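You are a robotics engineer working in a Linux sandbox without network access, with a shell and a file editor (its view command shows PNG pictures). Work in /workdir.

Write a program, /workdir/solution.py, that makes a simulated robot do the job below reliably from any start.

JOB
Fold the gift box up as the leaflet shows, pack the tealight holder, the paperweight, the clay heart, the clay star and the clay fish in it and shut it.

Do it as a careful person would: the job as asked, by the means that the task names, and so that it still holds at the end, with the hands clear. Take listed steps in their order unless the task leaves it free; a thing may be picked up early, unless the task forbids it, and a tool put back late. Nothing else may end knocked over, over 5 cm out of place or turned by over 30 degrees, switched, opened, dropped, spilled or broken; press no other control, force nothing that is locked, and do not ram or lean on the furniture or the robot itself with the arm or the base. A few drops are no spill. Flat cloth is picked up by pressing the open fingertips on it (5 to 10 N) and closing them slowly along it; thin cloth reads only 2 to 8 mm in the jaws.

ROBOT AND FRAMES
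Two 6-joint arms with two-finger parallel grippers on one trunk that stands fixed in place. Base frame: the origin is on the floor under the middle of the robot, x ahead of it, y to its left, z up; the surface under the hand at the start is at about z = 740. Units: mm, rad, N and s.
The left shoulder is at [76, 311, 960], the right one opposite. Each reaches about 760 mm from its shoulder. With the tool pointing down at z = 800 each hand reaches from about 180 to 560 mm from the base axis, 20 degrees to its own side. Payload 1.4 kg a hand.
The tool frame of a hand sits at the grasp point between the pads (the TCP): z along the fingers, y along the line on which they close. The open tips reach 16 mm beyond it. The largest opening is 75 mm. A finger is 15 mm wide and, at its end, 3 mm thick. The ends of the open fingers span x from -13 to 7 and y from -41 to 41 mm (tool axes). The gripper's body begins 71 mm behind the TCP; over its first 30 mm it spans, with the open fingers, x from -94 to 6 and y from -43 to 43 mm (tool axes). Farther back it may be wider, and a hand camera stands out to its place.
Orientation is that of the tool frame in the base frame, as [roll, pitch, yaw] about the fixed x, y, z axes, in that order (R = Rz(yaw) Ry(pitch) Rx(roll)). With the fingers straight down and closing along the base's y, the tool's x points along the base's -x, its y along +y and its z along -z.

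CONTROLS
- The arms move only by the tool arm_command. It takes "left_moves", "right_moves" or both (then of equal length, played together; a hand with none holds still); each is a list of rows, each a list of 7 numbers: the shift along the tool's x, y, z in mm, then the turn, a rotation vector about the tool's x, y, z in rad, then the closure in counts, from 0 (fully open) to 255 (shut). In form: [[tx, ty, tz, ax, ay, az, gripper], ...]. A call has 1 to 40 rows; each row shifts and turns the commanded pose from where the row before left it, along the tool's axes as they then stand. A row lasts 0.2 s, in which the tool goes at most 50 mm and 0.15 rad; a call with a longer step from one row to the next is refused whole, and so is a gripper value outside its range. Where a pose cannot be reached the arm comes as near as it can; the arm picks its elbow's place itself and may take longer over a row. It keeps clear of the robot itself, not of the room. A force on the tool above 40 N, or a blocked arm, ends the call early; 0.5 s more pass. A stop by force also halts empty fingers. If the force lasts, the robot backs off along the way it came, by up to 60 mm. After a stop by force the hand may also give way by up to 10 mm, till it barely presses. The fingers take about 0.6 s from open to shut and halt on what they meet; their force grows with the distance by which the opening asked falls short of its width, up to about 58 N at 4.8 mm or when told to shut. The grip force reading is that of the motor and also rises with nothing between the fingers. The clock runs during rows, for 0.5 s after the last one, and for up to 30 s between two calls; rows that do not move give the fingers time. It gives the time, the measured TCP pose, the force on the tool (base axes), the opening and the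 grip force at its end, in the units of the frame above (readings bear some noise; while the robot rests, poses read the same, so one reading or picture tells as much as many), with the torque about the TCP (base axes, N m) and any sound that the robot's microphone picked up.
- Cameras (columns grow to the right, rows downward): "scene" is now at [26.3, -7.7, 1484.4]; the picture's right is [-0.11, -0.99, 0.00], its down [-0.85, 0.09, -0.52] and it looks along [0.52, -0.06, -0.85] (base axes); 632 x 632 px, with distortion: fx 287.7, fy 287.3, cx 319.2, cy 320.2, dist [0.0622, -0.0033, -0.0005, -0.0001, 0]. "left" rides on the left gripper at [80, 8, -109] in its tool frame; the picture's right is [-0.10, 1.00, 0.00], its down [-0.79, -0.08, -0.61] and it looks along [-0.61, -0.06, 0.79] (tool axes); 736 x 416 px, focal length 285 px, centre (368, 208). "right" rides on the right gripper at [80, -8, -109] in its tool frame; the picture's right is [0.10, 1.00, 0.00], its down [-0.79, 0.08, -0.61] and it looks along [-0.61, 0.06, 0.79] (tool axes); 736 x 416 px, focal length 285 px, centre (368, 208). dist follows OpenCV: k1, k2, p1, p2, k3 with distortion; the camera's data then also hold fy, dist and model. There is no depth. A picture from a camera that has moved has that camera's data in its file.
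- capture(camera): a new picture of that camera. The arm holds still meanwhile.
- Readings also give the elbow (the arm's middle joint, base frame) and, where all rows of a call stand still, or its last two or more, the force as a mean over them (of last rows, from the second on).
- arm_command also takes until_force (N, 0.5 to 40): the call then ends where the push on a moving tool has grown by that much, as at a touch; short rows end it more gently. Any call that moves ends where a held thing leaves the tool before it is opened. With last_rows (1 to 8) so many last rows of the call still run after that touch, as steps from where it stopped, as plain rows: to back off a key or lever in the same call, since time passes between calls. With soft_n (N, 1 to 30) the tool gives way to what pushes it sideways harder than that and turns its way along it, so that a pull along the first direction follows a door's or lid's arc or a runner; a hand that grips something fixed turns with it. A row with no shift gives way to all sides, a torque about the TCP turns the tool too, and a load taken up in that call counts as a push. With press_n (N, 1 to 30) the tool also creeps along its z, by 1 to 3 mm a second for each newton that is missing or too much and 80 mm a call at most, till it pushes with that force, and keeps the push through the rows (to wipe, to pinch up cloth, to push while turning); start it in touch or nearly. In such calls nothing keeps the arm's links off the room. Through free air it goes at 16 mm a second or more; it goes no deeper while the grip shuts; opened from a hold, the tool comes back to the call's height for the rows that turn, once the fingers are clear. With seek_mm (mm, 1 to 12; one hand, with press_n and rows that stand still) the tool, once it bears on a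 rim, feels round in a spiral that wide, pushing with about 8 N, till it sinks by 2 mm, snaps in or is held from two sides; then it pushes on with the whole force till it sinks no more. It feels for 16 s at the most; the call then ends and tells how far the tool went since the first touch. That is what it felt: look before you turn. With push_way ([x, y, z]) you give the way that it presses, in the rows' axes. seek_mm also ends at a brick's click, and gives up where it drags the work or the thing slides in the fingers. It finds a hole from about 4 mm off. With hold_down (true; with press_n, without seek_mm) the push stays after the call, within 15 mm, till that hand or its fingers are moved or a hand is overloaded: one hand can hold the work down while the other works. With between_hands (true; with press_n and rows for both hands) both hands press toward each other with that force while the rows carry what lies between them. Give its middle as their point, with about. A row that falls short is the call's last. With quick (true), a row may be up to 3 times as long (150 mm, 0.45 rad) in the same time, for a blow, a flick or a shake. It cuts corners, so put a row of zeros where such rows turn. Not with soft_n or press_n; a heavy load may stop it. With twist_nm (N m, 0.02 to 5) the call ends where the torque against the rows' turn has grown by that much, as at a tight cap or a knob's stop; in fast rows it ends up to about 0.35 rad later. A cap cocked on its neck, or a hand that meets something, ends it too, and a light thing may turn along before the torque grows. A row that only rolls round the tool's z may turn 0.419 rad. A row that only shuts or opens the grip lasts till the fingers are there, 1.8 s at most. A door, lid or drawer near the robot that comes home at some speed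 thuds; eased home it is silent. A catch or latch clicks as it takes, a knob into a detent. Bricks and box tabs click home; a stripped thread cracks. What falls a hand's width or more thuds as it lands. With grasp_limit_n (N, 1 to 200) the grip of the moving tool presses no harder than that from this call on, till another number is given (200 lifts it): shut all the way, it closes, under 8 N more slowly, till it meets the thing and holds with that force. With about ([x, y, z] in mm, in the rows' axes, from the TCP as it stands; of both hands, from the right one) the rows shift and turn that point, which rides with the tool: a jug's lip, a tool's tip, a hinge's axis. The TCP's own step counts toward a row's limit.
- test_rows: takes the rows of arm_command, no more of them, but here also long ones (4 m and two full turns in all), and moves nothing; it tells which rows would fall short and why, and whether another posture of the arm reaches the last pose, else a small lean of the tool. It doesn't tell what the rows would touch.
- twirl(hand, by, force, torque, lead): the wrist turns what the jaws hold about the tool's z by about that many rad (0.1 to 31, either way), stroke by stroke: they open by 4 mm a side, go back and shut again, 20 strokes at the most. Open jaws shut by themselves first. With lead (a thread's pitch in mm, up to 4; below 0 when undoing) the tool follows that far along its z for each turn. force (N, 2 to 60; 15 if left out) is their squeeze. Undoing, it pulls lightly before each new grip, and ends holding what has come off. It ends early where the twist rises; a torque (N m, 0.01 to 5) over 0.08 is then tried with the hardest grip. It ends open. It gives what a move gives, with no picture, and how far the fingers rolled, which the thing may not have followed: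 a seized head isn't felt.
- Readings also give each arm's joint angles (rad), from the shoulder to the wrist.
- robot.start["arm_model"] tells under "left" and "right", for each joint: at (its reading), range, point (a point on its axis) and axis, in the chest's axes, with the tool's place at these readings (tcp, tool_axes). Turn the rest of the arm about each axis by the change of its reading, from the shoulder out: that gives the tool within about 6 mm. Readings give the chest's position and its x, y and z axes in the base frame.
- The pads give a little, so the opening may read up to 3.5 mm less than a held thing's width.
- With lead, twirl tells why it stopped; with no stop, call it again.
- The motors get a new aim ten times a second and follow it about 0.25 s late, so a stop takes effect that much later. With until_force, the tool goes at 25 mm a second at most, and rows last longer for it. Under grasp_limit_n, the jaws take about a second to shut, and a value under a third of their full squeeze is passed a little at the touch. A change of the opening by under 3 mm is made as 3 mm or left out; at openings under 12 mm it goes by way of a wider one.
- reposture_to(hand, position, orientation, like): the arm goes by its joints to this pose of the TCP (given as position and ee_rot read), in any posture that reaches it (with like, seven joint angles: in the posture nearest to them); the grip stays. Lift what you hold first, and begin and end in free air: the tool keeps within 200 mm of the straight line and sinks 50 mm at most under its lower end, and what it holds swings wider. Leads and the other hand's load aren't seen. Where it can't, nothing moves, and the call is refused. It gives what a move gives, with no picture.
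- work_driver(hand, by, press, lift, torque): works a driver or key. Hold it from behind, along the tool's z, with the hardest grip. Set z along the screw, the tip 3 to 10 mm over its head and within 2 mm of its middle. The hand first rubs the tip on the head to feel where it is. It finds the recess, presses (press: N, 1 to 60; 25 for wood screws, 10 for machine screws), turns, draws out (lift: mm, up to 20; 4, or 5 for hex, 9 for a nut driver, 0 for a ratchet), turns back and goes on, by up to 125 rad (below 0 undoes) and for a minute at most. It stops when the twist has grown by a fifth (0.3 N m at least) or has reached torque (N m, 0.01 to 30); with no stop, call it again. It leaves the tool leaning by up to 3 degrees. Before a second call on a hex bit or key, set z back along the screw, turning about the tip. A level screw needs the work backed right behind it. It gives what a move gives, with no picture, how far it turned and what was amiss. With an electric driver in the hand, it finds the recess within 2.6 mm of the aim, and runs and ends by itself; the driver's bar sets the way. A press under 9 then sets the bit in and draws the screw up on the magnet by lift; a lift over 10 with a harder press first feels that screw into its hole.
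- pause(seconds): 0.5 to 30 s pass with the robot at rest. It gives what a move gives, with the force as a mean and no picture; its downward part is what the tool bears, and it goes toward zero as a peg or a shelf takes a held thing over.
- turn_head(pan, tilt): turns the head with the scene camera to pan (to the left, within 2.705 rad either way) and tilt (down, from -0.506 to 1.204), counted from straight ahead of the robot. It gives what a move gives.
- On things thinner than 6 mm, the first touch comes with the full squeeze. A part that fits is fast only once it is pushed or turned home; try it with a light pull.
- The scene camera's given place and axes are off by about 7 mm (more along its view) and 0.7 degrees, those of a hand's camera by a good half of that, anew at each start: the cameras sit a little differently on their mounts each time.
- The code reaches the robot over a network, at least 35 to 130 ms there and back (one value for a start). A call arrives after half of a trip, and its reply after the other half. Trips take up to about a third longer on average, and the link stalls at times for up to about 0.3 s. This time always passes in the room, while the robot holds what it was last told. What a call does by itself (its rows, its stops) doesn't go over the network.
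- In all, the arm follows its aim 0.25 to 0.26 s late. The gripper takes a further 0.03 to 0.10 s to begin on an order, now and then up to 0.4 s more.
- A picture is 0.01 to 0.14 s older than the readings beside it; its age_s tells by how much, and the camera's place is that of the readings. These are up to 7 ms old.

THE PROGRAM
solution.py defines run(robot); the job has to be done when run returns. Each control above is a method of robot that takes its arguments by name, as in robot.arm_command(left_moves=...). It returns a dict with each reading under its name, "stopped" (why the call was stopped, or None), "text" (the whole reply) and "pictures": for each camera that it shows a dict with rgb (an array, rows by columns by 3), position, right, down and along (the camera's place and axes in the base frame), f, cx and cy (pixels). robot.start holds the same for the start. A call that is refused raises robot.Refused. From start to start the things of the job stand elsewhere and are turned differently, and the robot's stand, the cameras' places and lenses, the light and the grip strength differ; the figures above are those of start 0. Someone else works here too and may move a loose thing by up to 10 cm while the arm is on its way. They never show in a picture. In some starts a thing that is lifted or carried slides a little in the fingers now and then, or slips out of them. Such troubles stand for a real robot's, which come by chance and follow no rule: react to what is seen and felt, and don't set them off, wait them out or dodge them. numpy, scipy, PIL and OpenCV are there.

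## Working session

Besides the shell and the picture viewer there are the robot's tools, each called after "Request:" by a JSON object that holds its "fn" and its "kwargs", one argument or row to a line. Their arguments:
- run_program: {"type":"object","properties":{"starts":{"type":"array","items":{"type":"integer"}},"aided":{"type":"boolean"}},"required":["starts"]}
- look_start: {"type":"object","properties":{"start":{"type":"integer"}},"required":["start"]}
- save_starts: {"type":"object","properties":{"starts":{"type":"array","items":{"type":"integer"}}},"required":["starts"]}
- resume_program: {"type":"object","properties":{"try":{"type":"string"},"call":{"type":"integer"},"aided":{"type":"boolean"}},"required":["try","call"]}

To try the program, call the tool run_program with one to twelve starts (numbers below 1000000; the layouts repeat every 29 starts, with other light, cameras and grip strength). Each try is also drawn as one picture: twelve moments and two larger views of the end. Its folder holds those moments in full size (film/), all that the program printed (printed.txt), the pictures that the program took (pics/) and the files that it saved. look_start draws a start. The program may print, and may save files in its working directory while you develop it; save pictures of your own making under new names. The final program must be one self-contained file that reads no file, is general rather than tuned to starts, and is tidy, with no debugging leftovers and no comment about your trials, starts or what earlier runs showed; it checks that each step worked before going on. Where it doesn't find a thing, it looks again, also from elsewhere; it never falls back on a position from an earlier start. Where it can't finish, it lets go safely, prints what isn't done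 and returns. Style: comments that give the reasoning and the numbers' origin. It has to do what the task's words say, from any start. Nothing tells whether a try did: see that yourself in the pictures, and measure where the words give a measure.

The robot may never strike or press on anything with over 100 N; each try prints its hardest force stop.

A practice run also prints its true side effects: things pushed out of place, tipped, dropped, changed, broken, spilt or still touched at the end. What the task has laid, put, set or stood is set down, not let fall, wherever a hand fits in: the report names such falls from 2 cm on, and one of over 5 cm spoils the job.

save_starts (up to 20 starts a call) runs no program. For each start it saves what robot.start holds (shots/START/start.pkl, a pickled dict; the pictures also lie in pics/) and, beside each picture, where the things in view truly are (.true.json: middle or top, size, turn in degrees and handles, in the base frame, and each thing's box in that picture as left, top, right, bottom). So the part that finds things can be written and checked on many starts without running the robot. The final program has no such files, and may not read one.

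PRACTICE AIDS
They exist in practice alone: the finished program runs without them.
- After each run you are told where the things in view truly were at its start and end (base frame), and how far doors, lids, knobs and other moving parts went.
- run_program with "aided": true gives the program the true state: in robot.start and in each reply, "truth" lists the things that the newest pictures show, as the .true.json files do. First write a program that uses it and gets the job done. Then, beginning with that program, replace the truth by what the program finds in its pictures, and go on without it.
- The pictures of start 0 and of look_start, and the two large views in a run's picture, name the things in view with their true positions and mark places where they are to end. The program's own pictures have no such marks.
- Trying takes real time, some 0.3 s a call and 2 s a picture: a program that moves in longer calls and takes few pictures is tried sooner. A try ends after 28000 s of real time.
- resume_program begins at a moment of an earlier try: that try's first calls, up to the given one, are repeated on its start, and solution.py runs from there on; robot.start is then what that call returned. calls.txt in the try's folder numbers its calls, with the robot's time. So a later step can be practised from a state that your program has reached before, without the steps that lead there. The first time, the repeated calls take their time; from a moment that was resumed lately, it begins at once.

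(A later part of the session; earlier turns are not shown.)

```bash
cd /workdir && cat dev/core.py
```

```text
from collections import namedtuple

import cv2
import numpy as np
from scipy.ndimage import maximum_filter1d
from scipy.optimize import least_squares
from scipy.spatial.distance import cdist
from scipy.spatial.transform import Rotation

TABLE = 740.0
HANDS = ("left", "right")
inv = np.linalg.inv


class Trouble(Exception):
    """A step did not work, and trying again did not help."""


# ---------------------------------------------------------------- geometry

def turn(vector):
    return Rotation.from_rotvec(np.asarray(vector, float)).as_matrix()


def turn_of(matrix):
    return Rotation.from_matrix(matrix[:3, :3]).as_rotvec()


def about(axis, degrees):
    return turn(np.radians(degrees) * np.eye(3)["xyz".index(axis)])


def frame(axes=np.eye(3), origin=(0, 0, 0)):
    pose = np.eye(4)
    pose[:3, :3] = axes
    pose[:3, 3] = origin
    return pose


def small(x):
    return frame(turn(x[3:6]), x[:3])


def carry(pose, points):
    return np.asarray(points, float) @ pose[:3, :3].T + pose[:3, 3]


def unit(vector):
    vector = np.asarray(vector, float)
    return vector / np.linalg.norm(vector, axis=-1, keepdims=True)


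def on_table(x, y, yaw):
    return frame(turn([0, 0, yaw]), [x, y, TABLE])


def yaw_of(pose):
    return np.arctan2(pose[1, 0], pose[0, 0])


def between(a, b, share):
    return frame(a[:3, :3] @ turn(share * turn_of(a[:3, :3].T @ b[:3, :3])),
                 a[:3, 3] + share * (b[:3, 3] - a[:3, 3]))


def stance(facing, lean_x=0.0, lean_y=0.0):
    """Tool axes with the fingers down and the tool's x toward the azimuth `facing`;
    the wrist then leans toward +x and +y by the given degrees."""
    return about("y", lean_x) @ about("x", -lean_y) @ about("z", facing) @ np.diag([1.0, -1.0, -1.0])


# -------------------------------------------------------------------- arms

# The fingertip as the hand cameras show it (tool axes): 11 mm wide, 2.7 mm thick.
TIP_FRONT, TIP_BACK, TIP_Z, TIP_THICK = 6.5, -4.8, 14.8, 2.7
OPEN = 75.0


def hand_balls(opening):
    """Balls (x, y, z, radius; tool axes) that cover a hand, measured in the other hand's pictures."""
    finger = np.array([(1, 1.5, 9, 6), (-3, 3, -4, 10), (-9, 6, -22, 16), (-10, 14, -44, 18), (-38, 14, -47, 17),
                       (-8, 16, -62, 18), (-41, 16, -62, 18), (-74, 16, -62, 18)]) + [0, opening / 2, 0, 0]
    body = [(x, y, -76, 21) for x in (-76, -44, -12) for y in (-25, 25)] \
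        + [(-44, 0, z, 34) for z in (-105, -135, -165, -195)] \
        + [(x, 0, -122, 9) for x in (5, 25, 45, 65)] + [(87, 0, -121, 23)]
    return np.vstack([finger, finger * [1, -1, 1, 1], body])


def apart(a, b):
    """The least distance between two sets of balls."""
    return (cdist(a[:, :3], b[:, :3]) - a[:, 3:] - b[:, 3]).min(initial=999)


# One row's aim: the tool's true pose, the opening, and the push (N, and N mm about the TCP).
Aim = namedtuple("Aim", "pose opening push")


class Arm:
    """One arm: the maker's kinematics, and corrections fitted to the hand camera's pictures."""

    JOINTS = [0, 1, 3, 4, 5, 6]      # the third reading belongs to no joint
    # Expected size of each correction: joint zeros, base shift and turn, camera
    # shift and turn, sag per N m of gravity, and play.
    SPREAD = np.r_[.02, .015, .015, .06, .04, .05, [12] * 3, [.012] * 3, [3] * 3, [.005] * 3,
                   .0001, .0006, .0006, .0015, .0015, .0001, [.001] * 6]
    STIFFNESS = np.array([80, 80, 80, 10, 10, 10.])      # N m a rad, from pressing on the table
    LEAD = 112                       # mm; an aim much farther ahead counts as a blocked arm
    USUAL = np.r_[[0] * 18, 0, .0004, .0004, .0036, .0022, 0, 0, 0, 0, .002, .002, 0]

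    def __init__(self, start, name):
        self.name = name
        self.side = 1 if name == "left" else -1
        model = start["arm_model"][name]
        chest = frame(np.array(start["chest axes"]).T, start["chest position"])
        self.at, self.limits, points, axes = (np.array(model[key], float)[self.JOINTS]
                                              for key in ("at", "range", "point", "axis"))
        self.points, self.axes = carry(chest, points), unit(axes) @ chest[:3, :3].T
        self.tool = chest @ frame(turn(turn_of(np.array(model["tool_axes"]).T)), model["tcp"])
        s = self.side
        self.given_mount = frame(turn(turn_of(np.array([[-.0975 * s, -.787, -.6092],
                                                        [.9952, -.0771 * s, -.0596 * s],
                                                        [0, -.6121, .7907]]))), [80.15, 7.8 * s, -109.3])
        self.fix = self.USUAL.copy()
        self.push = np.zeros(6)
        self.read(start)
        self.command = self.reading
        self.aim = self.pose
        self.aim_joints = self.joints
        self.opening = self.gap

    def read(self, reply):
        self.joints = np.array(reply[self.name + "_joint angles"], float)[self.JOINTS]
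        self.reading = frame(Rotation.from_euler("xyz", reply[self.name + "_ee_rot"]).as_matrix(),
                             reply[self.name + "_position"])
        self.gap = reply[self.name + "_finger_gap"]
        self.force = np.array(reply[self.name + "_ft_force"], float)
        self.squeeze = reply[self.name + "_finger_force"]

    def chain(self, joints):
        """The tool's pose by the maker's model, with each joint's place and axis."""
        pose, points, axes = np.eye(4), [], []
        for point, axis, r in zip(self.points, self.axes, turn(self.axes * (joints - self.at)[:, None])):
            points.append(pose[:3, :3] @ point + pose[:3, 3])
            axes.append(pose[:3, :3] @ axis)
            pose = pose @ frame(r, point - r @ point)
        return pose @ self.tool, np.array(points), np.array(axes)

    def gravity(self, joints, push=np.zeros(6)):
        """The load on each joint (N m): gravity, from rough link masses, less the tool's push."""
        tool, p, axes = self.chain(joints)
        centres = np.array([p[0], (p[1] + p[2]) / 2, (p[2] + p[3]) / 2, p[4], p[5], (p[5] + tool[:3, 3]) / 2])
        weights = np.triu(np.tile(9.81e-3 * np.array([0, 1.4, 1.0, .45, .4, .7]), (6, 1)))
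        levers = weights @ centres - weights.sum(1)[:, None] * p
        return levers[:, 0] * axes[:, 1] - levers[:, 1] * axes[:, 0] \
            - (np.cross(axes, tool[:3, 3] - p) @ push[:3] + axes @ push[3:]) / 1000

    def bend(self, joints, fix, torque=None):
        torque = self.gravity(joints) if torque is None else torque
        return fix[:6] + fix[18:24] * torque + fix[24:30] * np.tanh(torque / .1)

    def seat(self, fix):
        return frame(origin=self.points[0]) @ small(fix[6:12]) @ frame(origin=-self.points[0])

    def true_pose(self, joints, fix=None, torque=None):
        fix = self.fix if fix is None else fix
        return self.seat(fix) @ self.chain(joints + self.bend(joints, fix, torque))[0]

    @property
    def pose(self):
        """Where the tool truly is. The pose reading is finer than the joint readings."""
        return self.true_pose(self.joints, torque=self.gravity(self.joints, self.push)) \
            @ inv(self.chain(self.joints)[0]) @ self.reading

    @property
    def mount(self):
        return self.given_mount @ small(self.fix[12:18])

    def solve(self, goal, seed=None, push=np.zeros(6)):
        """Joint readings at which the tool truly is at goal, and by how many mm they miss it."""
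        joints = np.array([0, .8, 1.3, .8, 1.57, 0]) if seed is None else seed.copy()
        goal = inv(self.seat(self.fix)) @ goal
        for step in range(50):
            if step < 3 or step % 4 == 0:
                bend = self.bend(joints, self.fix, self.gravity(joints, push))
            tool, points, axes = self.chain(joints + bend)
            miss = np.r_[goal[:3, 3] - tool[:3, 3], 200 * turn_of(goal[:3, :3] @ tool[:3, :3].T)]
            if np.linalg.norm(miss) < .03:
                break
            slope = np.vstack([np.cross(axes, tool[:3, 3] - points).T, 200 * axes.T])
            change = np.linalg.solve(slope.T @ slope + 10 * np.eye(6), slope.T @ miss)
            joints = np.clip(joints + change * min(1, .4 / np.abs(change).max()), *self.limits.T)
        return joints, np.linalg.norm(miss)

    def wind_up(self, joints, push):
        """How far the joints' aims must lead for the soft arm to give that push."""
        tool, points, axes = self.chain(joints)
        torque = np.cross(axes, tool[:3, 3] - points) @ push[:3] + axes @ push[3:]
        lead = torque / 1000 / self.STIFFNESS
        return lead * min(1, self.LEAD / (np.linalg.norm(lead @ np.cross(axes, tool[:3, 3] - points)) + 1e-9))

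    def give(self):
        """How many mm the fingertips give way for each newton (3 x 3)."""
        tool, points, axes = self.chain(self.joints)
        levers = np.cross(axes, carry(tool, [0, 0, TIP_Z]) - points)
        return levers.T @ (levers / (1000 * self.STIFFNESS[:, None]))

    def balls(self, joints, opening):
        """Balls that cover the hand, the wrist and the forearm."""
        tool, p, _ = self.chain(joints + self.bend(joints, self.fix))
        hand = hand_balls(opening)
        arm = [p[2] + s * (p[3] - p[2]) for s in np.linspace(0, 1, 7)] + [p[4], (p[3] + p[4]) / 2]
        centres = carry(self.seat(self.fix), np.vstack([carry(tool, hand[:, :3]), arm]))
        return np.c_[centres, np.r_[hand[:, 3], [50] * 9]]

    def room(self, goal, seed=None):
        """How many rad the joints keep from their limits and from a stretched elbow at goal."""
        joints, miss = self.solve(goal, seed)
        if miss > .5:
            return -miss / 200
        return min((joints - self.limits[:, 0]).min(), (self.limits[:, 1] - joints).min(), joints[2] - .3)


def closure(opening):
    return float(np.clip(255 * (1 - opening / OPEN), 0, 255))


class Rig:
    """Moves the hands through true poses and keeps the readings."""

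    def __init__(self, robot):
        self.robot = robot
        self.arms = {name: Arm(robot.start, name) for name in HANDS}
        self.left, self.right = self.arms["left"], self.arms["right"]
        self.reply = robot.start
        self.log = []  # DEV

    def take(self, reply):
        self.reply = reply
        for arm in self.arms.values():
            arm.read(reply)
        odd = [l for l in reply["text"].split("\n") if not l.startswith(("time", "left_", "right_", "chest", "head", "left joints", "right joints", "stops so", "stopped in"))]  # DEV
        if odd or reply["stopped"]: print("  !!", reply["time"], reply["stopped"], odd)  # DEV

    def play(self, tracks, **options):
        """Runs lists of Aims, one list an arm and one Aim a row."""
        length = max(len(track) for track in tracks.values())
        for first in range(0, length, 40):
            moves = {}
            for arm, track in tracks.items():
                rows = moves[arm.name + "_moves"] = []
                for index in range(first, min(first + 40, length)):
                    arm.aim, arm.opening, arm.push = track[min(index, len(track) - 1)]
                    arm.aim_joints, miss = arm.solve(arm.aim, arm.aim_joints, arm.push)
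                    if miss > 1: print("  !! miss", arm.name, round(miss, 1), arm.aim_joints.round(2))  # DEV
                    step = inv(arm.command) @ arm.chain(arm.aim_joints + arm.wind_up(arm.aim_joints, arm.push))[0]
                    shift, spin = step[:3, 3], turn_of(step)
                    share = min(1, 49 / (np.linalg.norm(shift) + 1e-9), .148 / (np.linalg.norm(spin) + 1e-9))
                    row = share * np.r_[shift, spin]
                    rows.append([*map(float, row), closure(arm.opening)])
                    near = apart(*[a.balls(a.aim_joints, a.opening) for a in self.arms.values()]); self.nearest = min(near, getattr(self, "nearest", 999))  # DEV
                    arm.command = arm.command @ small(row)
            self.take(self.robot.arm_command(**moves, **options))
            if self.reply["stopped"] or "out of reach" in self.reply["text"]:
                self.fails = getattr(self, "fails", 0) + 1  # DEV
                if self.fails > 2: save(self); raise Trouble("DEV abort")  # DEV
                # The robot's own aim has left ours; it goes on from about where the hand is.
                for arm in self.arms.values() if self.reply['stopped'] else tracks:
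                    arm.command, arm.aim, arm.aim_joints, arm.push = arm.reading, arm.pose, arm.joints, np.zeros(6)
                return False
        return True

    @staticmethod
    def track(arm, goals, step=25.0, opening=None):
        """Rows of at most `step` mm from the arm's aim through goals (poses or Aims)."""
        rows, last = [], Aim(arm.aim, arm.opening, arm.push)
        for goal in goals if isinstance(goals, list) else [goals]:
            goal = goal if isinstance(goal, Aim) else Aim(goal, None, np.zeros(6))
            if goal.opening is None:
                goal = goal._replace(opening=last.opening if opening is None else opening)
            way = inv(last.pose) @ goal.pose
            count = int(np.ceil(max(.5, np.linalg.norm(way[:3, 3]) / step, np.linalg.norm(goal.push[:3] - last.push[:3]) / (step / 3),
                                    np.linalg.norm(turn_of(way)) / min(.13, step / 100))))
            rows += [Aim(between(last.pose, goal.pose, s), goal.opening, last.push + s * (goal.push - last.push))
                     for s in np.arange(1, count + 1) / count]
            last = goal
        return rows

    def move(self, arm, goals, step=25.0, opening=None, **options):
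        return self.play({arm: self.track(arm, goals, step, opening)}, **options)

    def follow(self, arm, aims, most=14, tolerance=3.0, step=10, **options):
        """Goes through pushing Aims; where the hand lags, the push is raised (to `most` N).
        Returns by how many mm the hand lags at the last one."""
        extra = 0
        for aim in aims:
            force, way = np.linalg.norm(aim.push[:3]), unit(aim.push[:3])
            for _ in range(4):
                extra = np.clip(extra, -force, most - force)
                self.move(arm, aim._replace(push=aim.push * (1 + extra / force)), step, **options)
                lag = (aim.pose[:3, 3] - arm.pose[:3, 3]) @ way
                if getattr(self, "loud", 0): print("   f", carry(inv(self.box), aim.pose[:3, 3]), "miss", (aim.pose[:3, 3] - arm.pose[:3, 3]) @ self.box[:3, :3], "F", round(force + extra, 1), "gap", arm.gap, arm.squeeze, {k: v for k, v in ang(self).items() if k in self.loud}, th_of(self).get("gift box", {}).get("centre"))  # DEV
                spent = force + extra > most - .1
                if abs(lag) > tolerance:
                    extra += np.clip(.3 * lag, -2.5, 2.5)
                if lag < tolerance or spent:
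                    break
        return lag

    def steer(self, arm, aims, step=8, most=7.0, tolerance=3.0, **options):
        """Goes through pushing Aims. The card never resists quite as foreseen, so what the fingertips
        miss is made up by a further push of at most `most` N. Returns the last miss in mm."""
        extra = np.zeros(3)
        for aim in aims:
            for _ in range(3):
                lever = aim.pose[:3, 2] * TIP_Z
                if not self.move(arm, aim._replace(push=aim.push + np.r_[extra, np.cross(lever, extra)]), step, **options):
                    return np.inf
                miss = carry(aim.pose, [0, 0, TIP_Z]) - carry(arm.pose, [0, 0, TIP_Z])
                if getattr(self, "loud", 0): print("   s", carry(inv(self.box) @ aim.pose, [0, 0, TIP_Z]), "miss", miss @ self.box[:3, :3], "F", (aim.push[:3] + extra) @ self.box[:3, :3], arm.gap, arm.squeeze, " ".join(f"{k}={ang(self).get(k)}" for k in self.loud), th_of(self).get("gift box", {}).get("centre", "") if "box" in self.loud else "")  # DEV
                spent = np.linalg.norm(extra) > most - .1
                extra = extra + .8 * np.linalg.solve(arm.give() + 1.0 * np.eye(3), miss)
                extra *= min(1, most / (np.linalg.norm(extra) + 1e-9))
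                if np.linalg.norm(miss) < 2 * tolerance or spent:
                    break
        return np.linalg.norm(miss)

    def grip(self, arm, opening, **options):
        return self.play({arm: [Aim(arm.aim, opening, arm.push)]}, **options)

    def picture(self, camera, tag=""):
        reply = self.robot.capture(camera=camera)
        self.log.append((camera, tag, dict(reply, state={a.name: (a.joints, a.reading, a.gap, a.pose) for a in self.arms.values()})))  # DEV
        return reply["pictures"][camera]
```

```bash
cd /workdir && cat dev/see.py
```

```text
# ------------------------------------------------------------------ the box

# Box frame: origin under the middle of the floor, y toward the double front wall,
# x toward the far side. All sizes are measured on the flat blank.
CARD = 2.7
SIDE_X, SIDE_EDGE, EAR_Y, EAR_END = 96.5, 147.6, 83.3, 142.5
WALL_Y, TOP_Y, INNER_Y, INNER_EDGE = 86.7, 137.7, 144.5, 192.8
LID_END, FLAP_EDGE, WING_X, WING_EDGE = -300.8, -344.2, 92.3, 135.1

HALF_OUTLINE = [
    [(0, INNER_EDGE), (38, INNER_EDGE)], [(40, 195.8), (69, 195.8)], [(71, INNER_EDGE), (91, INNER_EDGE), (93.8, 145)],
    [(99, EAR_END), (135.6, EAR_END), (145.7, 122.4), (145.7, 84)], [(SIDE_EDGE, 83), (SIDE_EDGE, -83)],
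    [(145.7, -84), (145.7, -122.4), (135.6, -EAR_END), (104, -EAR_END)],
    [(109.9, -152), (124, -170), (WING_EDGE, -191.6), (WING_EDGE, -278), (92.7, -294.9)],
    [(87.3, -302), (75.7, FLAP_EDGE), (0, FLAP_EDGE)], [(36, 77.1), (73, 77.1), (73, 81.5), (36, 81.5), (36, 77.1)]]


def blank_outline():
    """Points every 4 mm along the flat blank's outline and slots, with their outward normals."""
    points, normals = [], []
    for line in HALF_OUTLINE:
        for a, b in zip(np.array(line[:-1], float), np.array(line[1:], float)):
            length = np.linalg.norm(b - a)
            along, count = (b - a) / length, int((length - 3) // 4)
            for i in range(count):
                x, y = a + along * (2 + (i + .5) / count * (length - 4))
                points += [(x, y, CARD), (-x, y, CARD)]
                normals += [(-along[1], along[0], 0), (along[1], along[0], 0)]
    return np.array(points), np.array(normals)


OUTLINE, OUTWARD = blank_outline()

# A panel: what it hangs on, the middle of its crease, the way it extends when flat, and its corners.
Panel = namedtuple("Panel", "parent hinge out corners")


def panel_table():
    def strip(parent, y, half, end, end_half):
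        return Panel(parent, (0, y), (0, np.sign(y)), [(-half, y), (half, y), (end_half, end), (-end_half, end)])

    panels = {"front": strip("floor", WALL_Y, 96, TOP_Y, 96), "top": strip("front", TOP_Y, 96, INNER_Y, 94),
              "inner": strip("top", INNER_Y, 93.8, INNER_EDGE, 91), "back": strip("floor", -WALL_Y, 96, -TOP_Y, 96),
              "lid": strip("back", -TOP_Y, WING_X, LID_END, WING_X), "flap": strip("lid", LID_END, 87.3, FLAP_EDGE, 75.7)}
    for name, sx in (("far", 1), ("near", -1)):
        panels[name + " side"] = Panel("floor", (sx * SIDE_X, 0), (sx, 0), np.array(
            [(SIDE_X, -EAR_Y), (SIDE_EDGE, -EAR_Y), (SIDE_EDGE, EAR_Y), (SIDE_X, EAR_Y)]) * [sx, 1])
        panels[name + " wing"] = Panel("lid", (sx * WING_X, -235), (sx, 0), np.array(
            [(WING_X, -142), (109.9, -152), (124, -170), (WING_EDGE, -191.6), (WING_EDGE, -278), (WING_X, -295)]) * [sx, 1])
        for end, sy in (("front", 1), ("back", -1)):
            panels[f"{name} {end} ear"] = Panel(name + " side", (sx * 122, sy * EAR_Y), (0, sy), np.array(
                [(99, EAR_Y), (145.7, EAR_Y), (145.7, 122.4), (135.6, EAR_END), (99, EAR_END)]) * [sx, sy])
    panels["floor"] = Panel(None, (0, 0), (0, 0), [(-SIDE_X, -WALL_Y), (SIDE_X, -WALL_Y), (SIDE_X, WALL_Y), (-SIDE_X, WALL_Y)])
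    return {name: Panel(parent, np.r_[hinge, CARD / 2], np.r_[out, 0.], np.c_[corners, np.full(len(corners), CARD / 2)])
            for name, (parent, hinge, out, corners) in panels.items()}


PANELS = panel_table()
UP = np.array([0, 0, 1.0])


def panel_pose(name, angles):
    """What the folds (degrees, by panel) do to a panel's points, in the box frame."""
    parent, hinge, out, _ = PANELS[name]
    if parent is None:
        return np.eye(4)
    axes = turn(np.radians(angles[name]) * np.cross(out, UP))
    return panel_pose(parent, angles) @ frame(axes, hinge - axes @ hinge)


def raised_balls(angles):
    """Balls along the rims of the panels that stand off the table."""
    balls = [np.zeros((0, 3))]
    for name, panel in PANELS.items():
        corners = carry(panel_pose(name, angles), panel.corners)
        balls += [np.linspace(a, b, int(np.linalg.norm(b - a) / 12) + 2) for a, b in zip(corners, np.roll(corners, 1, 0))]
    balls = np.vstack(balls)
    balls = balls[balls[:, 2] > 8]
    return np.c_[balls, np.full(len(balls), 2)]


# ----------------------------------------------------------------- pictures

class View:
    """A picture, its lens, and the pose of its camera (columns: right, down, along)."""

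    def __init__(self, picture, camera=None):
        self.picture = picture
        axes = np.column_stack([picture[key] for key in ("right", "down", "along")])
        self.camera = frame(turn(turn_of(axes)), picture["position"]) if camera is None else camera
        self.rgb = cv2.GaussianBlur(picture["rgb"].astype(np.float32), (0, 0), .7)
        red, blue = self.rgb[..., 0], self.rgb[..., 2]
        # Brown card is warm and the blue table cold, whatever the light.
        self.warmth = (red - blue) / (red + blue + 60)
        self.brown = red - .6 * blue

    def pixels(self, points, camera=None):
        camera, lens = self.camera if camera is None else camera, self.picture
        d = (points - camera[:3, 3]) @ camera[:3, :3]
        depth = np.maximum(d[..., 2], 1)
        x, y = d[..., 0] / depth, d[..., 1] / depth
        if "dist" in lens:
            k1, k2, p1, p2, k3 = lens["dist"]
            r = np.minimum(x * x + y * y, 4)
            grow = 1 + r * (k1 + r * (k2 + r * k3))
            x, y = (x * grow + 2 * p1 * x * y + p2 * (r + 2 * x * x),
                    y * grow + 2 * p2 * x * y + p1 * (r + 2 * y * y))
        return np.stack([lens["f"] * x + lens["cx"], lens.get("fy", lens["f"]) * y + lens["cy"]], -1) - .5

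    def normals(self, points, along, outward, camera=None):
        """Pixels of edge points and the edges' outward normals in the picture."""
        at = self.pixels(points, camera)
        tangent = self.pixels(points + along, camera) - at
        normal = unit(np.c_[tangent[:, 1], -tangent[:, 0]] + 1e-9)
        return at, normal * np.where(np.sum(normal * (self.pixels(points + outward, camera) - at), 1) < 0, -1, 1)[:, None]


def sample(image, pixels):
    """The image at these pixels (rows by columns by 2); NaN outside it."""
    pixels = np.clip(pixels, -9, 9999).astype(np.float32)
    return cv2.remap(image, pixels[..., 0], pixels[..., 1], cv2.INTER_LINEAR, borderValue=(np.nan,) * 3)


def peak(values, index):
    """The fraction of a step by which each row's true peak lies beside index."""
    rows = np.arange(len(index))
    a, b, c = values[rows, index - 1], values[rows, index], values[rows, index + 1]
    return np.clip(.5 * (a - c) / np.minimum(a - 2 * b + c, -1e-6), -1, 1)


def outline_edges(view, camera, reach):
    """Where card meets table within reach (pixels) of the outline, for a camera pose in the box frame."""
    at, normal = view.normals(OUTLINE, np.cross([0, 0, 1], OUTWARD), OUTWARD, camera)
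    steps = np.arange(-reach - 3, reach + 3.1, .5)
    line = at[:, None] + normal[:, None] * steps[:, None]
    warmth, brown = sample(view.warmth, line), sample(view.brown, line)
    inside, outside = warmth[:, :-12], np.minimum(warmth[:, 12:], warmth[:, 9:-3])
    slope, steps = np.nan_to_num(brown[:, 4:-8] - brown[:, 8:-4]), steps[6:-6]
    score = slope * (inside > .03) * (outside < 0) * (inside - outside > .13) * (1 - .3 * np.abs(steps) / reach)
    best = np.clip(score.argmax(1), 1, len(steps) - 2)
    return at + normal * (steps[best] + .5 * peak(slope, best))[:, None], normal, score.max(1) > 6


def fit_outline(view, camera, reaches):
    """The camera's pose in the box frame from the flat blank's outline.
    Returns it with its 6 x 6 weight, the number of edge points that agree and their scatter."""
    scale = np.array([30, 30, 30, .1, .1, .1])
    for reach in reaches:
        edges, normal, found = outline_edges(view, camera, reach)
        if found.sum() < 30:
            return camera, None, 0, 9.0
        fit = least_squares(lambda x: np.r_[np.sum((view.pixels(OUTLINE[found], camera @ small(x)) - edges[found])
                                                   * normal[found], 1), x / scale],
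                            np.zeros(6), loss="cauchy", f_scale=max(.5, reach / 6), x_scale=scale, max_nfev=15)
        camera = camera @ small(fit.x)
    good = fit.fun[:-6][np.abs(fit.fun[:-6]) < 1.2]
    return camera, fit.jac.T @ fit.jac, len(good), float(np.sqrt(np.mean(good ** 2))) if len(good) else 9.0


def search_outline(view, camera, degrees):
    """The camera's pose in the box frame when it may be turned by that many degrees from the one given."""
    inside, outside = (np.nan_to_num(cv2.GaussianBlur(m.astype(np.float32), (0, 0), 3))
                       for m in (view.warmth > .06, view.warmth < -.06))
    grid = np.radians(np.arange(-degrees, degrees + .1, 1.5))
    tries = [camera @ frame(turn([a, b, c])) for a in grid for b in grid for c in grid[::2]]
    a, b = (np.array([view.pixels(OUTLINE[::3] + d * OUTWARD[::3], c) for c in tries]) for d in (-7, 7))
    score = np.nan_to_num(sample(inside, a) * sample(outside, b)).sum(1)
    fits = [fit_outline(view, tries[i], (20, 12, 6, 3, 3)) for i in np.argsort(-score)[:12:3]]
    return max(fits, key=lambda fit: fit[2] / (fit[3] + .15))


def table_map(view, image, xs, ys, z=TABLE):
    """The image laid onto the level z: rows along xs, columns along ys."""
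    x, y = np.meshgrid(xs, ys, indexing="ij")
    return sample(image, view.pixels(np.stack([x, y, np.full_like(x, z)], -1)))


def find_blank(view):
    """The flat blank's pose by the scene camera's given pose, and that camera's true pose beside it."""
    cell = 4.0
    xs, ys = np.arange(-200, 1200, cell), np.arange(-800, 900, cell)
    warmth = np.nan_to_num(table_map(view, view.warmth, xs, ys))
    level = np.clip(warmth / .08, -1, 1).astype(np.float32)
    best, half = (-np.inf,), 100
    for yaw in np.radians(np.arange(-180, 180, 3)):
        pattern = np.zeros((2 * half + 1,) * 2, np.float32)
        for offset, value in ((-20, 1), (-7, 1), (7, -1), (20, -1)):
            cells = np.round((OUTLINE + offset * OUTWARD) @ turn([0, 0, yaw]).T / cell).astype(int) + half
            np.add.at(pattern, (cells[:, 0], cells[:, 1]), value)
        _, score, _, (column, row) = cv2.minMaxLoc(cv2.matchTemplate(level, pattern, cv2.TM_CCORR))
        best = max(best, (score, xs[row + half], ys[column + half], yaw))
    camera, _, count, scatter = fit_outline(view, inv(on_table(*best[1:])) @ view.camera, (8, 5, 3, 3))
    if count < 200 or scatter > .5:
        return None
    seen = view.camera @ inv(camera)
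    box = on_table(seen[0, 3], seen[1, 3], yaw_of(seen))
    return box, box @ camera


def finger_outline(gap):
    """Points and directions along both fingertips' outlines, as a hand camera sees them."""
    corners = np.array([(TIP_FRONT, 6.0, -3.5), (TIP_FRONT, TIP_THICK, TIP_Z), (TIP_FRONT, 0, TIP_Z),
                        (TIP_BACK, 0, TIP_Z + .2), (-27.7, 0, -13.4)]) + [0, gap / 2, 0]
    shares = (np.linspace(.05, .9, 14), np.linspace(.3, .7, 5), np.linspace(.2, .8, 6), np.linspace(.1, .8, 12))
    points = np.vstack([a + np.outer(s, b - a) for a, b, s in zip(corners, corners[1:], shares)])
    along = np.vstack([np.tile(unit(b - a), (len(s), 1)) for a, b, s in zip(corners, corners[1:], shares)])
    return np.vstack([points, points * [1, -1, 1]]), np.vstack([along, along * [-1, 1, -1]])


def finger_edges(views, mount, gap):
    """The fingertips' outlines. They stand still in a hand's pictures, so the median shows them best."""
    grey = np.log(np.median([view.picture["rgb"].mean(2) for view in views], 0) + 10).astype(np.float32)
    points, along = finger_outline(gap)
    at = views[0].pixels(points, mount)
    tangent = views[0].pixels(points + along, mount) - at
    normal = unit(np.c_[-tangent[:, 1], tangent[:, 0]])
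    shifts = np.stack(np.meshgrid(*[np.arange(-24, 25.)] * 2), -1).reshape(-1, 1, 2)
    steps = np.arange(-3.5, 3.6, .25)
    for finger in np.split(np.arange(len(points)), 2):
        here, out = at[finger], 1.5 * normal[finger]
        contrast = np.minimum(sample(grey, here + shifts + out) - sample(grey, here + shifts - out), .7)
        here = here + shifts[np.nan_to_num(contrast).sum(1).argmax()]
        light = np.exp(sample(grey, here[:, None] + normal[finger][:, None] * steps[:, None]))
        rise = light[:, 4:] - light[:, :-4]
        weight = np.maximum(rise - .5 * rise.max(1, keepdims=True), 0) + 1e-9
        at[finger] = here + normal[finger] * (weight @ steps[2:-2] / weight.sum(1))[:, None]
    return points, at, normal


class Sighting:
    """One true pose of a hand camera, with the readings at that moment."""

    def __init__(self, arm, camera, weight):
        self.joints, self.torque = arm.joints, arm.gravity(arm.joints)
        self.rounding = inv(arm.chain(arm.joints)[0]) @ arm.reading
        self.camera = camera
        # Edge points err by 0.5 px as they share their errors; the joints' play adds 0.4 mm and 0.1 degrees.
        spread = inv(weight) * .5 ** 2 + np.diag(np.square([.4] * 3 + [.0018] * 3))
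        self.whiten = inv(np.linalg.cholesky(spread))

    def miss(self, arm, fix):
        way = inv(self.camera) @ arm.true_pose(self.joints, fix, self.torque) @ self.rounding \
            @ arm.given_mount @ small(fix[12:18])
        return self.whiten @ np.r_[way[:3, 3], turn_of(way)]


def fit_arm(arm, sightings, view=None, fingers=None):
    """Fits the arm's corrections; returns each sighting's miss in standard deviations."""
    def misses(x):
        fix = arm.USUAL + x * arm.SPREAD
        parts = [s.miss(arm, fix) for s in sightings]
        if fingers is not None:
            points, edges, normal = fingers
            parts.append(np.sum((view.pixels(points, arm.given_mount @ small(fix[12:18])) - edges) * normal, 1) / .8)
        # Soft bounds keep one bad picture from spoiling the fit.
        r = np.concatenate(parts)
        return np.r_[r / (1 + (r / 4) ** 2) ** .25, x]

    fit = least_squares(misses, (arm.fix - arm.USUAL) / arm.SPREAD, max_nfev=20, ftol=1e-4)
    arm.fix = arm.USUAL + fit.x * arm.SPREAD
    arm.aim = arm.true_pose(arm.aim_joints)
    return np.array([np.sqrt(np.mean(s.miss(arm, arm.fix) ** 2)) for s in sightings])
```

```bash
cd /workdir && cat dev/job0.py dev/fold.py
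```

```text
class Job(Rig):
    def __init__(self, robot):
        super().__init__(robot)
        self.box = on_table(0, 0, 0)
        self.angles = dict.fromkeys(PANELS, 0.0)

    def card_balls(self):
        balls = raised_balls(self.angles)
        return np.c_[carry(self.box, balls[:, :3]), balls[:, 3]]

    def route(self, arm, goal, opening):
        """Rows to a pose by way of the joints, which never meet a limit so. The shoulder lifts the hand
        over the things on the table (20 mm high) and over the card that stands."""
        first, last, card = arm.aim_joints, arm.solve(goal)[0], self.card_balls()
        path = np.linspace(first, last, int(np.abs(last - first).max() / .1) + 2)

        def lifted(joints, lift):
            return np.clip(joints + [0, -lift, 0, lift, 0, 0], *(arm.limits + [.03, -.03]).T)

        def clear(joints):
            balls = arm.balls(joints, max(opening, arm.opening))
            return (balls[:, 2] - balls[:, 3]).min() > TABLE + 35 and apart(balls, card) > 18

        lifts = maximum_filter1d([next((lift for lift in np.arange(0, .7, .035) if clear(lifted(joints, lift))), .7)
                                  for joints in path], 5)
        poses = [arm.true_pose(lifted(joints, lift)) for joints, lift in zip(path, lifts)]
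        still = np.zeros(6)
        return self.track(arm, [Aim(poses[0], arm.opening, still)] + [Aim(pose, opening, still) for pose in poses[1:] + [goal]], 35)

    def travel(self, arm, goal):
        """Takes a hand through free air to an Aim."""
        return self.play({arm: self.route(arm, goal.pose, goal.opening)})

    def park(self, *arms):
        """Takes hands up and out to the sides, clear of the box and of the scene camera's view."""
        self.play({arm: self.route(arm, frame(stance(180 + 30 * arm.side), [290, 500 * arm.side, TABLE + 200]), arm.opening)
                   for arm in arms})

    def survey(self):
        self.park(self.left, self.right)
        for pan, tilt in ((0, 1.0), (0, .85), (.25, 1.0), (-.25, 1.0)):
            self.take(self.robot.turn_head(pan=pan, tilt=tilt))
            found = find_blank(View(self.picture("scene")))
            if found:
                self.box, self.scene_camera = found
                return
        raise Trouble("the flat blank is not in sight")

    def viewpoints(self, arm):
        """Poses over the blank that differ as much as they can in the joints, in the order of a short tour."""
        s, poses, joints = arm.side, [], []
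        for facing in np.arange(180 - 120, 180 + 121, 30):
            for lean_x, lean_y in ((0, 0), (-25, 0), (0, 30 * s), (-20, 25 * s), (10, 15 * s), (-10, -15 * s)):
                for target, height in (((-30, 60 * s - 40), 110), ((30, 130 * s - 70), 90), ((20, -30), 140)):
                    axes = self.box[:3, :3] @ stance(facing, lean_x, lean_y)
                    # The target lies a little beyond the fingertips in the picture.
                    sight, camera = axes @ [-.42, 0, .91], axes @ arm.given_mount[:3, 3]
                    spot = carry(self.box, [*target, 0])
                    pose = frame(axes, spot + sight * (height + camera[2]) / sight[2] - camera)
                    if sight[2] < -.6 and pose[0, 3] > 250 and carry(pose, [-94, 0, -70])[0] < self.box[0, 3] + 150 \
                            and arm.room(pose) > .2:
                        poses.append(pose)
                        joints.append(arm.solve(pose)[0])
        joints = np.array(joints) * [2, 2, 1.5, 1.5, 2, .8]
        chosen = [int(np.linalg.norm(joints - joints.mean(0), axis=1).argmin())]
        while len(chosen) < 10:
            chosen.append(int(np.linalg.norm(joints[:, None] - joints[chosen], axis=2).min(1).argmax()))
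        tour = [chosen.pop(0)]
        while chosen:
            tour.append(chosen.pop(int(np.linalg.norm(joints[chosen] - joints[tour[-1]], axis=1).argmin())))
        return [poses[i] for i in tour]

    def calibrate(self, arm):
        """The readings are off by degrees, but the blank's outline tells the hand camera's true pose."""
        sightings, views = [], []
        self.grip(arm, OPEN)
        for pose in self.viewpoints(arm):
            self.travel(arm, Aim(pose, OPEN, None))
            view = View(self.picture(arm.name))
            guess = inv(self.box) @ arm.pose @ arm.mount
            camera, weight, count, scatter = search_outline(view, guess, 9 if len(sightings) < 1 else 4.5)
            print(arm.name, count, round(scatter, 2), (camera[:3, 3] - guess[:3, 3]).round(1))  # DEV
            views.append(view)
            if count >= 70 and scatter < .35:
                sightings.append(Sighting(arm, self.box @ camera, weight))
                fit_arm(arm, sightings)
        misses = fit_arm(arm, sightings, views[0], finger_edges(views, arm.given_mount, OPEN))
        print(misses.round(1), np.degrees(arm.fix[:6]).round(1), arm.fix[6:9].round(1), arm.fix[12:15].round(1))  # DEV
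        self.park(arm)


def tip_of(axes, toward, opening):
    """The lowest corner (tool axes) of the fingertip that lies toward that direction."""
    x = np.interp(axes[2, 0], [-.05, .05], [TIP_FRONT, TIP_BACK])
    return np.array([x, np.sign(axes[:, 1] @ toward) * opening / 2, TIP_Z])


class Folder(Job):
    def put(self, axes, place, opening, toward=(0, 0, 0), force=(0, 0, 0), closing=None):
        """The Aim that has one fingertip at a place, pushing with a force (all in the box frame)."""
        tip = axes @ tip_of(axes, np.array(toward, float), opening)
        push = np.r_[self.box[:3, :3] @ force, self.box[:3, :3] @ np.cross(tip, force)]
        return Aim(self.box @ frame(axes, place - tip), opening if closing is None else closing, push)

    def tip(self, arm, toward=(0, 0, 0)):
        """Where that fingertip is in the box frame."""
        pose = inv(self.box) @ arm.pose
        return carry(pose, tip_of(pose[:3, :3], np.array(toward, float), arm.gap))

    def brace(self, arm, spots, worker, plan, force=26):
        """Presses the card down at one of the spots, in the stance that leaves the other arm's plan most room."""
        swept, joints = [], None
        for aim in plan:
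            joints = worker.solve(aim.pose, joints)[0]
            swept.append(worker.balls(joints, aim.opening))
        swept, card = np.vstack(swept), self.card_balls()
        options = []
        for spot in spots:
            for facing in (-60, -30, 0, 30, 60):
                for lean_x, lean_y in ((0, 10), (0, 25), (0, 35), (-18, 20), (18, 20), (-15, 33)):
                    axes = stance(180 + facing, lean_x, lean_y * arm.side)
                    aim = self.put(axes, np.r_[spot, CARD], 0, force=-force * UP)
                    joints = arm.solve(aim.pose)[0]
                    wound = joints + arm.wind_up(joints, aim.push)
                    balls = arm.balls(joints, 0)
                    scores = (apart(balls, swept), apart(arm.balls(wound, 0), swept), 3 * apart(balls, card),
                              150 * arm.room(aim.pose, joints), 3 * (balls[2:, 2] - balls[2:, 3] - TABLE + 10).min())
                    options.append((min(*scores, 45) - 25 * np.abs(wound - joints)[3:].sum(), spot, axes, (facing, lean_x, lean_y, np.round(scores))))
        score, spot, axes, note = max(options, key=lambda option: option[0])
        print("brace", round(score), spot, note)  # DEV
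        place = np.r_[spot, CARD]
        self.travel(arm, self.put(axes, place + 10 * UP, 0))
        self.move(arm, [self.put(axes, place, 0), self.put(axes, place, 0, force=-force * UP)], 9)

    def let_go(self, arm, rise=30):
        above = arm.aim.copy()
        above[2, 3] += 4
        higher = above.copy()
        higher[2, 3] += rise
        self.move(arm, [above, higher], 14)

    def pinch(self, arm, hinge, out, length, axes, inset=5, top=22):
        """Lifts a flat panel's edge: one finger stands by the crease, the other nips the edge, and the hand tips."""
        spindle, anchor = np.cross(out, UP), hinge * [1, 1, 0] - inset * out + CARD * UP

        def aim(tilt, opening, press=0, rise=0, closing=None):
            return self.put(turn(np.radians(tilt) * spindle) @ axes, anchor + rise * UP, opening, -out, -press * UP, closing)

        nip = length + inset
        wide, level = nip + 8, -3
        self.travel(arm, aim(level, wide, rise=10))
        good = 0
        for _ in range(5):
            self.move(arm, [aim(level, wide), aim(level, wide, 26)], 9)
            self.play({arm: [aim(level, max(g, nip), 26, closing=g) for g in (nip + 4, nip, nip - 4, *[nip - 14] * 4)]}, grasp_limit_n=14)
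            held = arm.gap
            print("pinch", held - length, arm.squeeze, self.tip(arm, -out), self.tip(arm, out), arm.force)  # DEV
            self.play({arm: [aim(tilt, nip, 26, closing=nip - 14) for tilt in np.arange(level, top, 1.5)]})
            print(arm.gap - length, arm.squeeze, arm.force); tr(self)  # DEV
            good += arm.squeeze > 3
            self.play({arm: [aim(top, wide, 24)] * 2 + [aim(tilt, wide, 20) for tilt in np.linspace(top, level, 6)]})
            self.move(arm, [aim(level, wide), aim(level, wide, rise=5)], 12); tr(self, "rest")
            if good == 2:
                break
        self.let_go(arm)

    def arc(self, hinge, out, length, axes, rest, angle, stiffness=.11):
        """Aims that fold a raised panel on to an angle, with the flat inner face of one finger."""
        def aim(x, z, opening, push=(0, 0, 0)):
            return self.put(axes, hinge + x * out + z * UP, opening, out, push)

        lift, fold, radius = [aim(length + 7, 45, OPEN), aim(length + 7, 0, OPEN), aim(length, 0, OPEN, -3 * out)], [], length - 12
        bite = length * np.sin(np.radians(rest))
        for a in np.arange(rest, 42, 5):
            c, s = np.cos(np.radians(a)), np.sin(np.radians(a))
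            lift.append(aim(length * c, length * s - bite, OPEN, -7 * out))
        for a in np.r_[np.arange(54, angle - 5, 14), angle]:
            c, s = np.cos(np.radians(a)), np.sin(np.radians(a))
            force, opening = stiffness * (.4 * a + 7) + 2.5, np.interp(a, [40, 80], [OPEN, 34])
            if a < 90:
                fold.append(aim(length * c + s, length * s - 11, opening, force * (.5 * c * UP - out)))
            else:
                fold.append(aim(radius * c + s, radius * s - c, opening, force * (c * UP - s * out)))
        return lift, fold, [aim(-12, length - 8, 34), aim(14, length - 5, 34), aim(14, length + 25, 34)]

    def push_over(self, arm, lift, fold, leave):
        self.move(arm, lift[1:], 10); tr(self)
        miss = self.follow(arm, fold, 13)
        self.move(arm, leave, 14); tr(self)

    def ear_plan(self, arm, ear, angle):
        """Aims that take an ear flat between the jaws and roll it about its crease. Of the two ways round
        that the hand can take it, the one that keeps the joints farther from their limits is chosen."""
        panel, rest = PANELS[ear], self.angles[PANELS[ear].parent]
        upright = panel_pose(ear, {ear: 0, panel.parent: 90})[:3, :3]

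        def aim(a, opening, rise=0, side=85, twist=None):
            pose = panel_pose(ear, {ear: a, panel.parent: side})
            axes = panel_pose(ear, {ear: a if twist is None else twist, panel.parent: 85})[:3, :3] @ upright.T @ grip
            tip = carry(pose, panel.hinge + 38 * panel.out + 2 * PANELS[panel.parent].out) + rise * UP
            return Aim(self.box @ frame(axes, tip - axes @ [1, 0, TIP_Z]), opening, np.zeros(6))

        plans, start = [], self.angles[ear]
        for facing, lean in ((0, 22), (0, 10), (180, 0), (180, -15)):
            grip = stance(90 * panel.out[1] + facing, 0, lean * panel.out[1])
            for ahead in (0, 15, 30):
                take = [aim(start, 50, 45, rest, start + ahead), aim(start, 50, 0, rest, start + ahead),
                        aim(start, 25, 0, (rest + 85) / 2, start + ahead), aim(start + ahead, 0)]
                roll = [aim(a, 0) for a in np.linspace(start + ahead, angle, 15)]
                leave = [aim(a, 0) for a in np.linspace(angle, 90, 5)] + [aim(88, 30), aim(88, 30, 0, rest), aim(88, 30, 45, rest)]
                room = min(arm.room(a.pose) for a in (take[0], roll[0], roll[7], roll[-1]))
                plans.append((min(room, .45) - .003 * ahead, (facing, lean, ahead), take, roll, leave))
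        best = max(plans, key=lambda plan: plan[0])
        print(ear, best[:2])  # DEV
        if best[0] < .02:
            raise Trouble(f"the {ear} is out of reach")
        return best[2:]

    def fold_ear(self, arm, holder, spots, ear, angle):
        take, roll, leave = self.ear_plan(arm, ear, angle)
        self.travel(arm, take[0])
        self.brace(holder, spots, arm, take + roll, 22)
        self.move(arm, take[1:] + take[-1:] * 4, 12, grasp_limit_n=30); tr(self); print(arm.gap)
        self.move(arm, roll, 10); tr(self)
        self.take(self.robot.pause(seconds=5))
        self.move(arm, leave, 12); tr(self)
        self.let_go(holder)
        self.park(holder)

    def drag(self, goal, spots):
        """Slides the blank to a pose, each hand pressing a fingertip on its spot."""
        start, stances = self.box, {}
        for arm in spots:
            stances[arm] = stance(180 - 20 * arm.side, 0, 15 * arm.side)
            self.travel(arm, self.put(stances[arm], np.r_[spots[arm], CARD + 10], 0))

        def aims(press, pulls):
            return {arm: self.put(stances[arm], np.r_[spots[arm], CARD], 0, force=pulls[arm] @ self.box[:3, :3] - press * UP) for arm in spots}

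        still = dict.fromkeys(spots, np.zeros(3))
        self.play({arm: self.track(arm, [aims(0, still)[arm], aims(12, still)[arm]], 9) for arm in spots})
        ways = {arm: carry(goal, np.r_[spots[arm], 0]) - carry(start, np.r_[spots[arm], 0]) for arm in spots}
        count = int(max(np.linalg.norm(way) for way in ways.values()) / 7) + 1
        pulls, tracks = {arm: unit(way) * min(5, np.linalg.norm(way) / 3) for arm, way in ways.items()}, {arm: [] for arm in spots}
        for i in range(count + 1):
            self.box = between(start, goal, i / count)
            for arm, aim in aims(12, pulls).items():
                tracks[arm].append(aim)
        self.play(tracks); tr(self)
        for _ in range(4):
            misses = {arm: (arm.aim[:3, 3] - arm.pose[:3, 3]) * [1, 1, 0] for arm in spots}
            print(list(misses.values()))
            if max(np.linalg.norm(miss) for miss in misses.values()) < 5:
                break
            pulls = {arm: .3 * miss + unit(miss) * min(6, np.linalg.norm(miss)) for arm, miss in misses.items()}
            self.play({arm: self.track(arm, aim, 7) for arm, aim in aims(12, pulls).items()}); tr(self)
        self.play({arm: self.track(arm, aims(10, still)[arm], 9) for arm in spots})
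        for arm in spots:
            self.let_go(arm)
        self.park(*spots)
```

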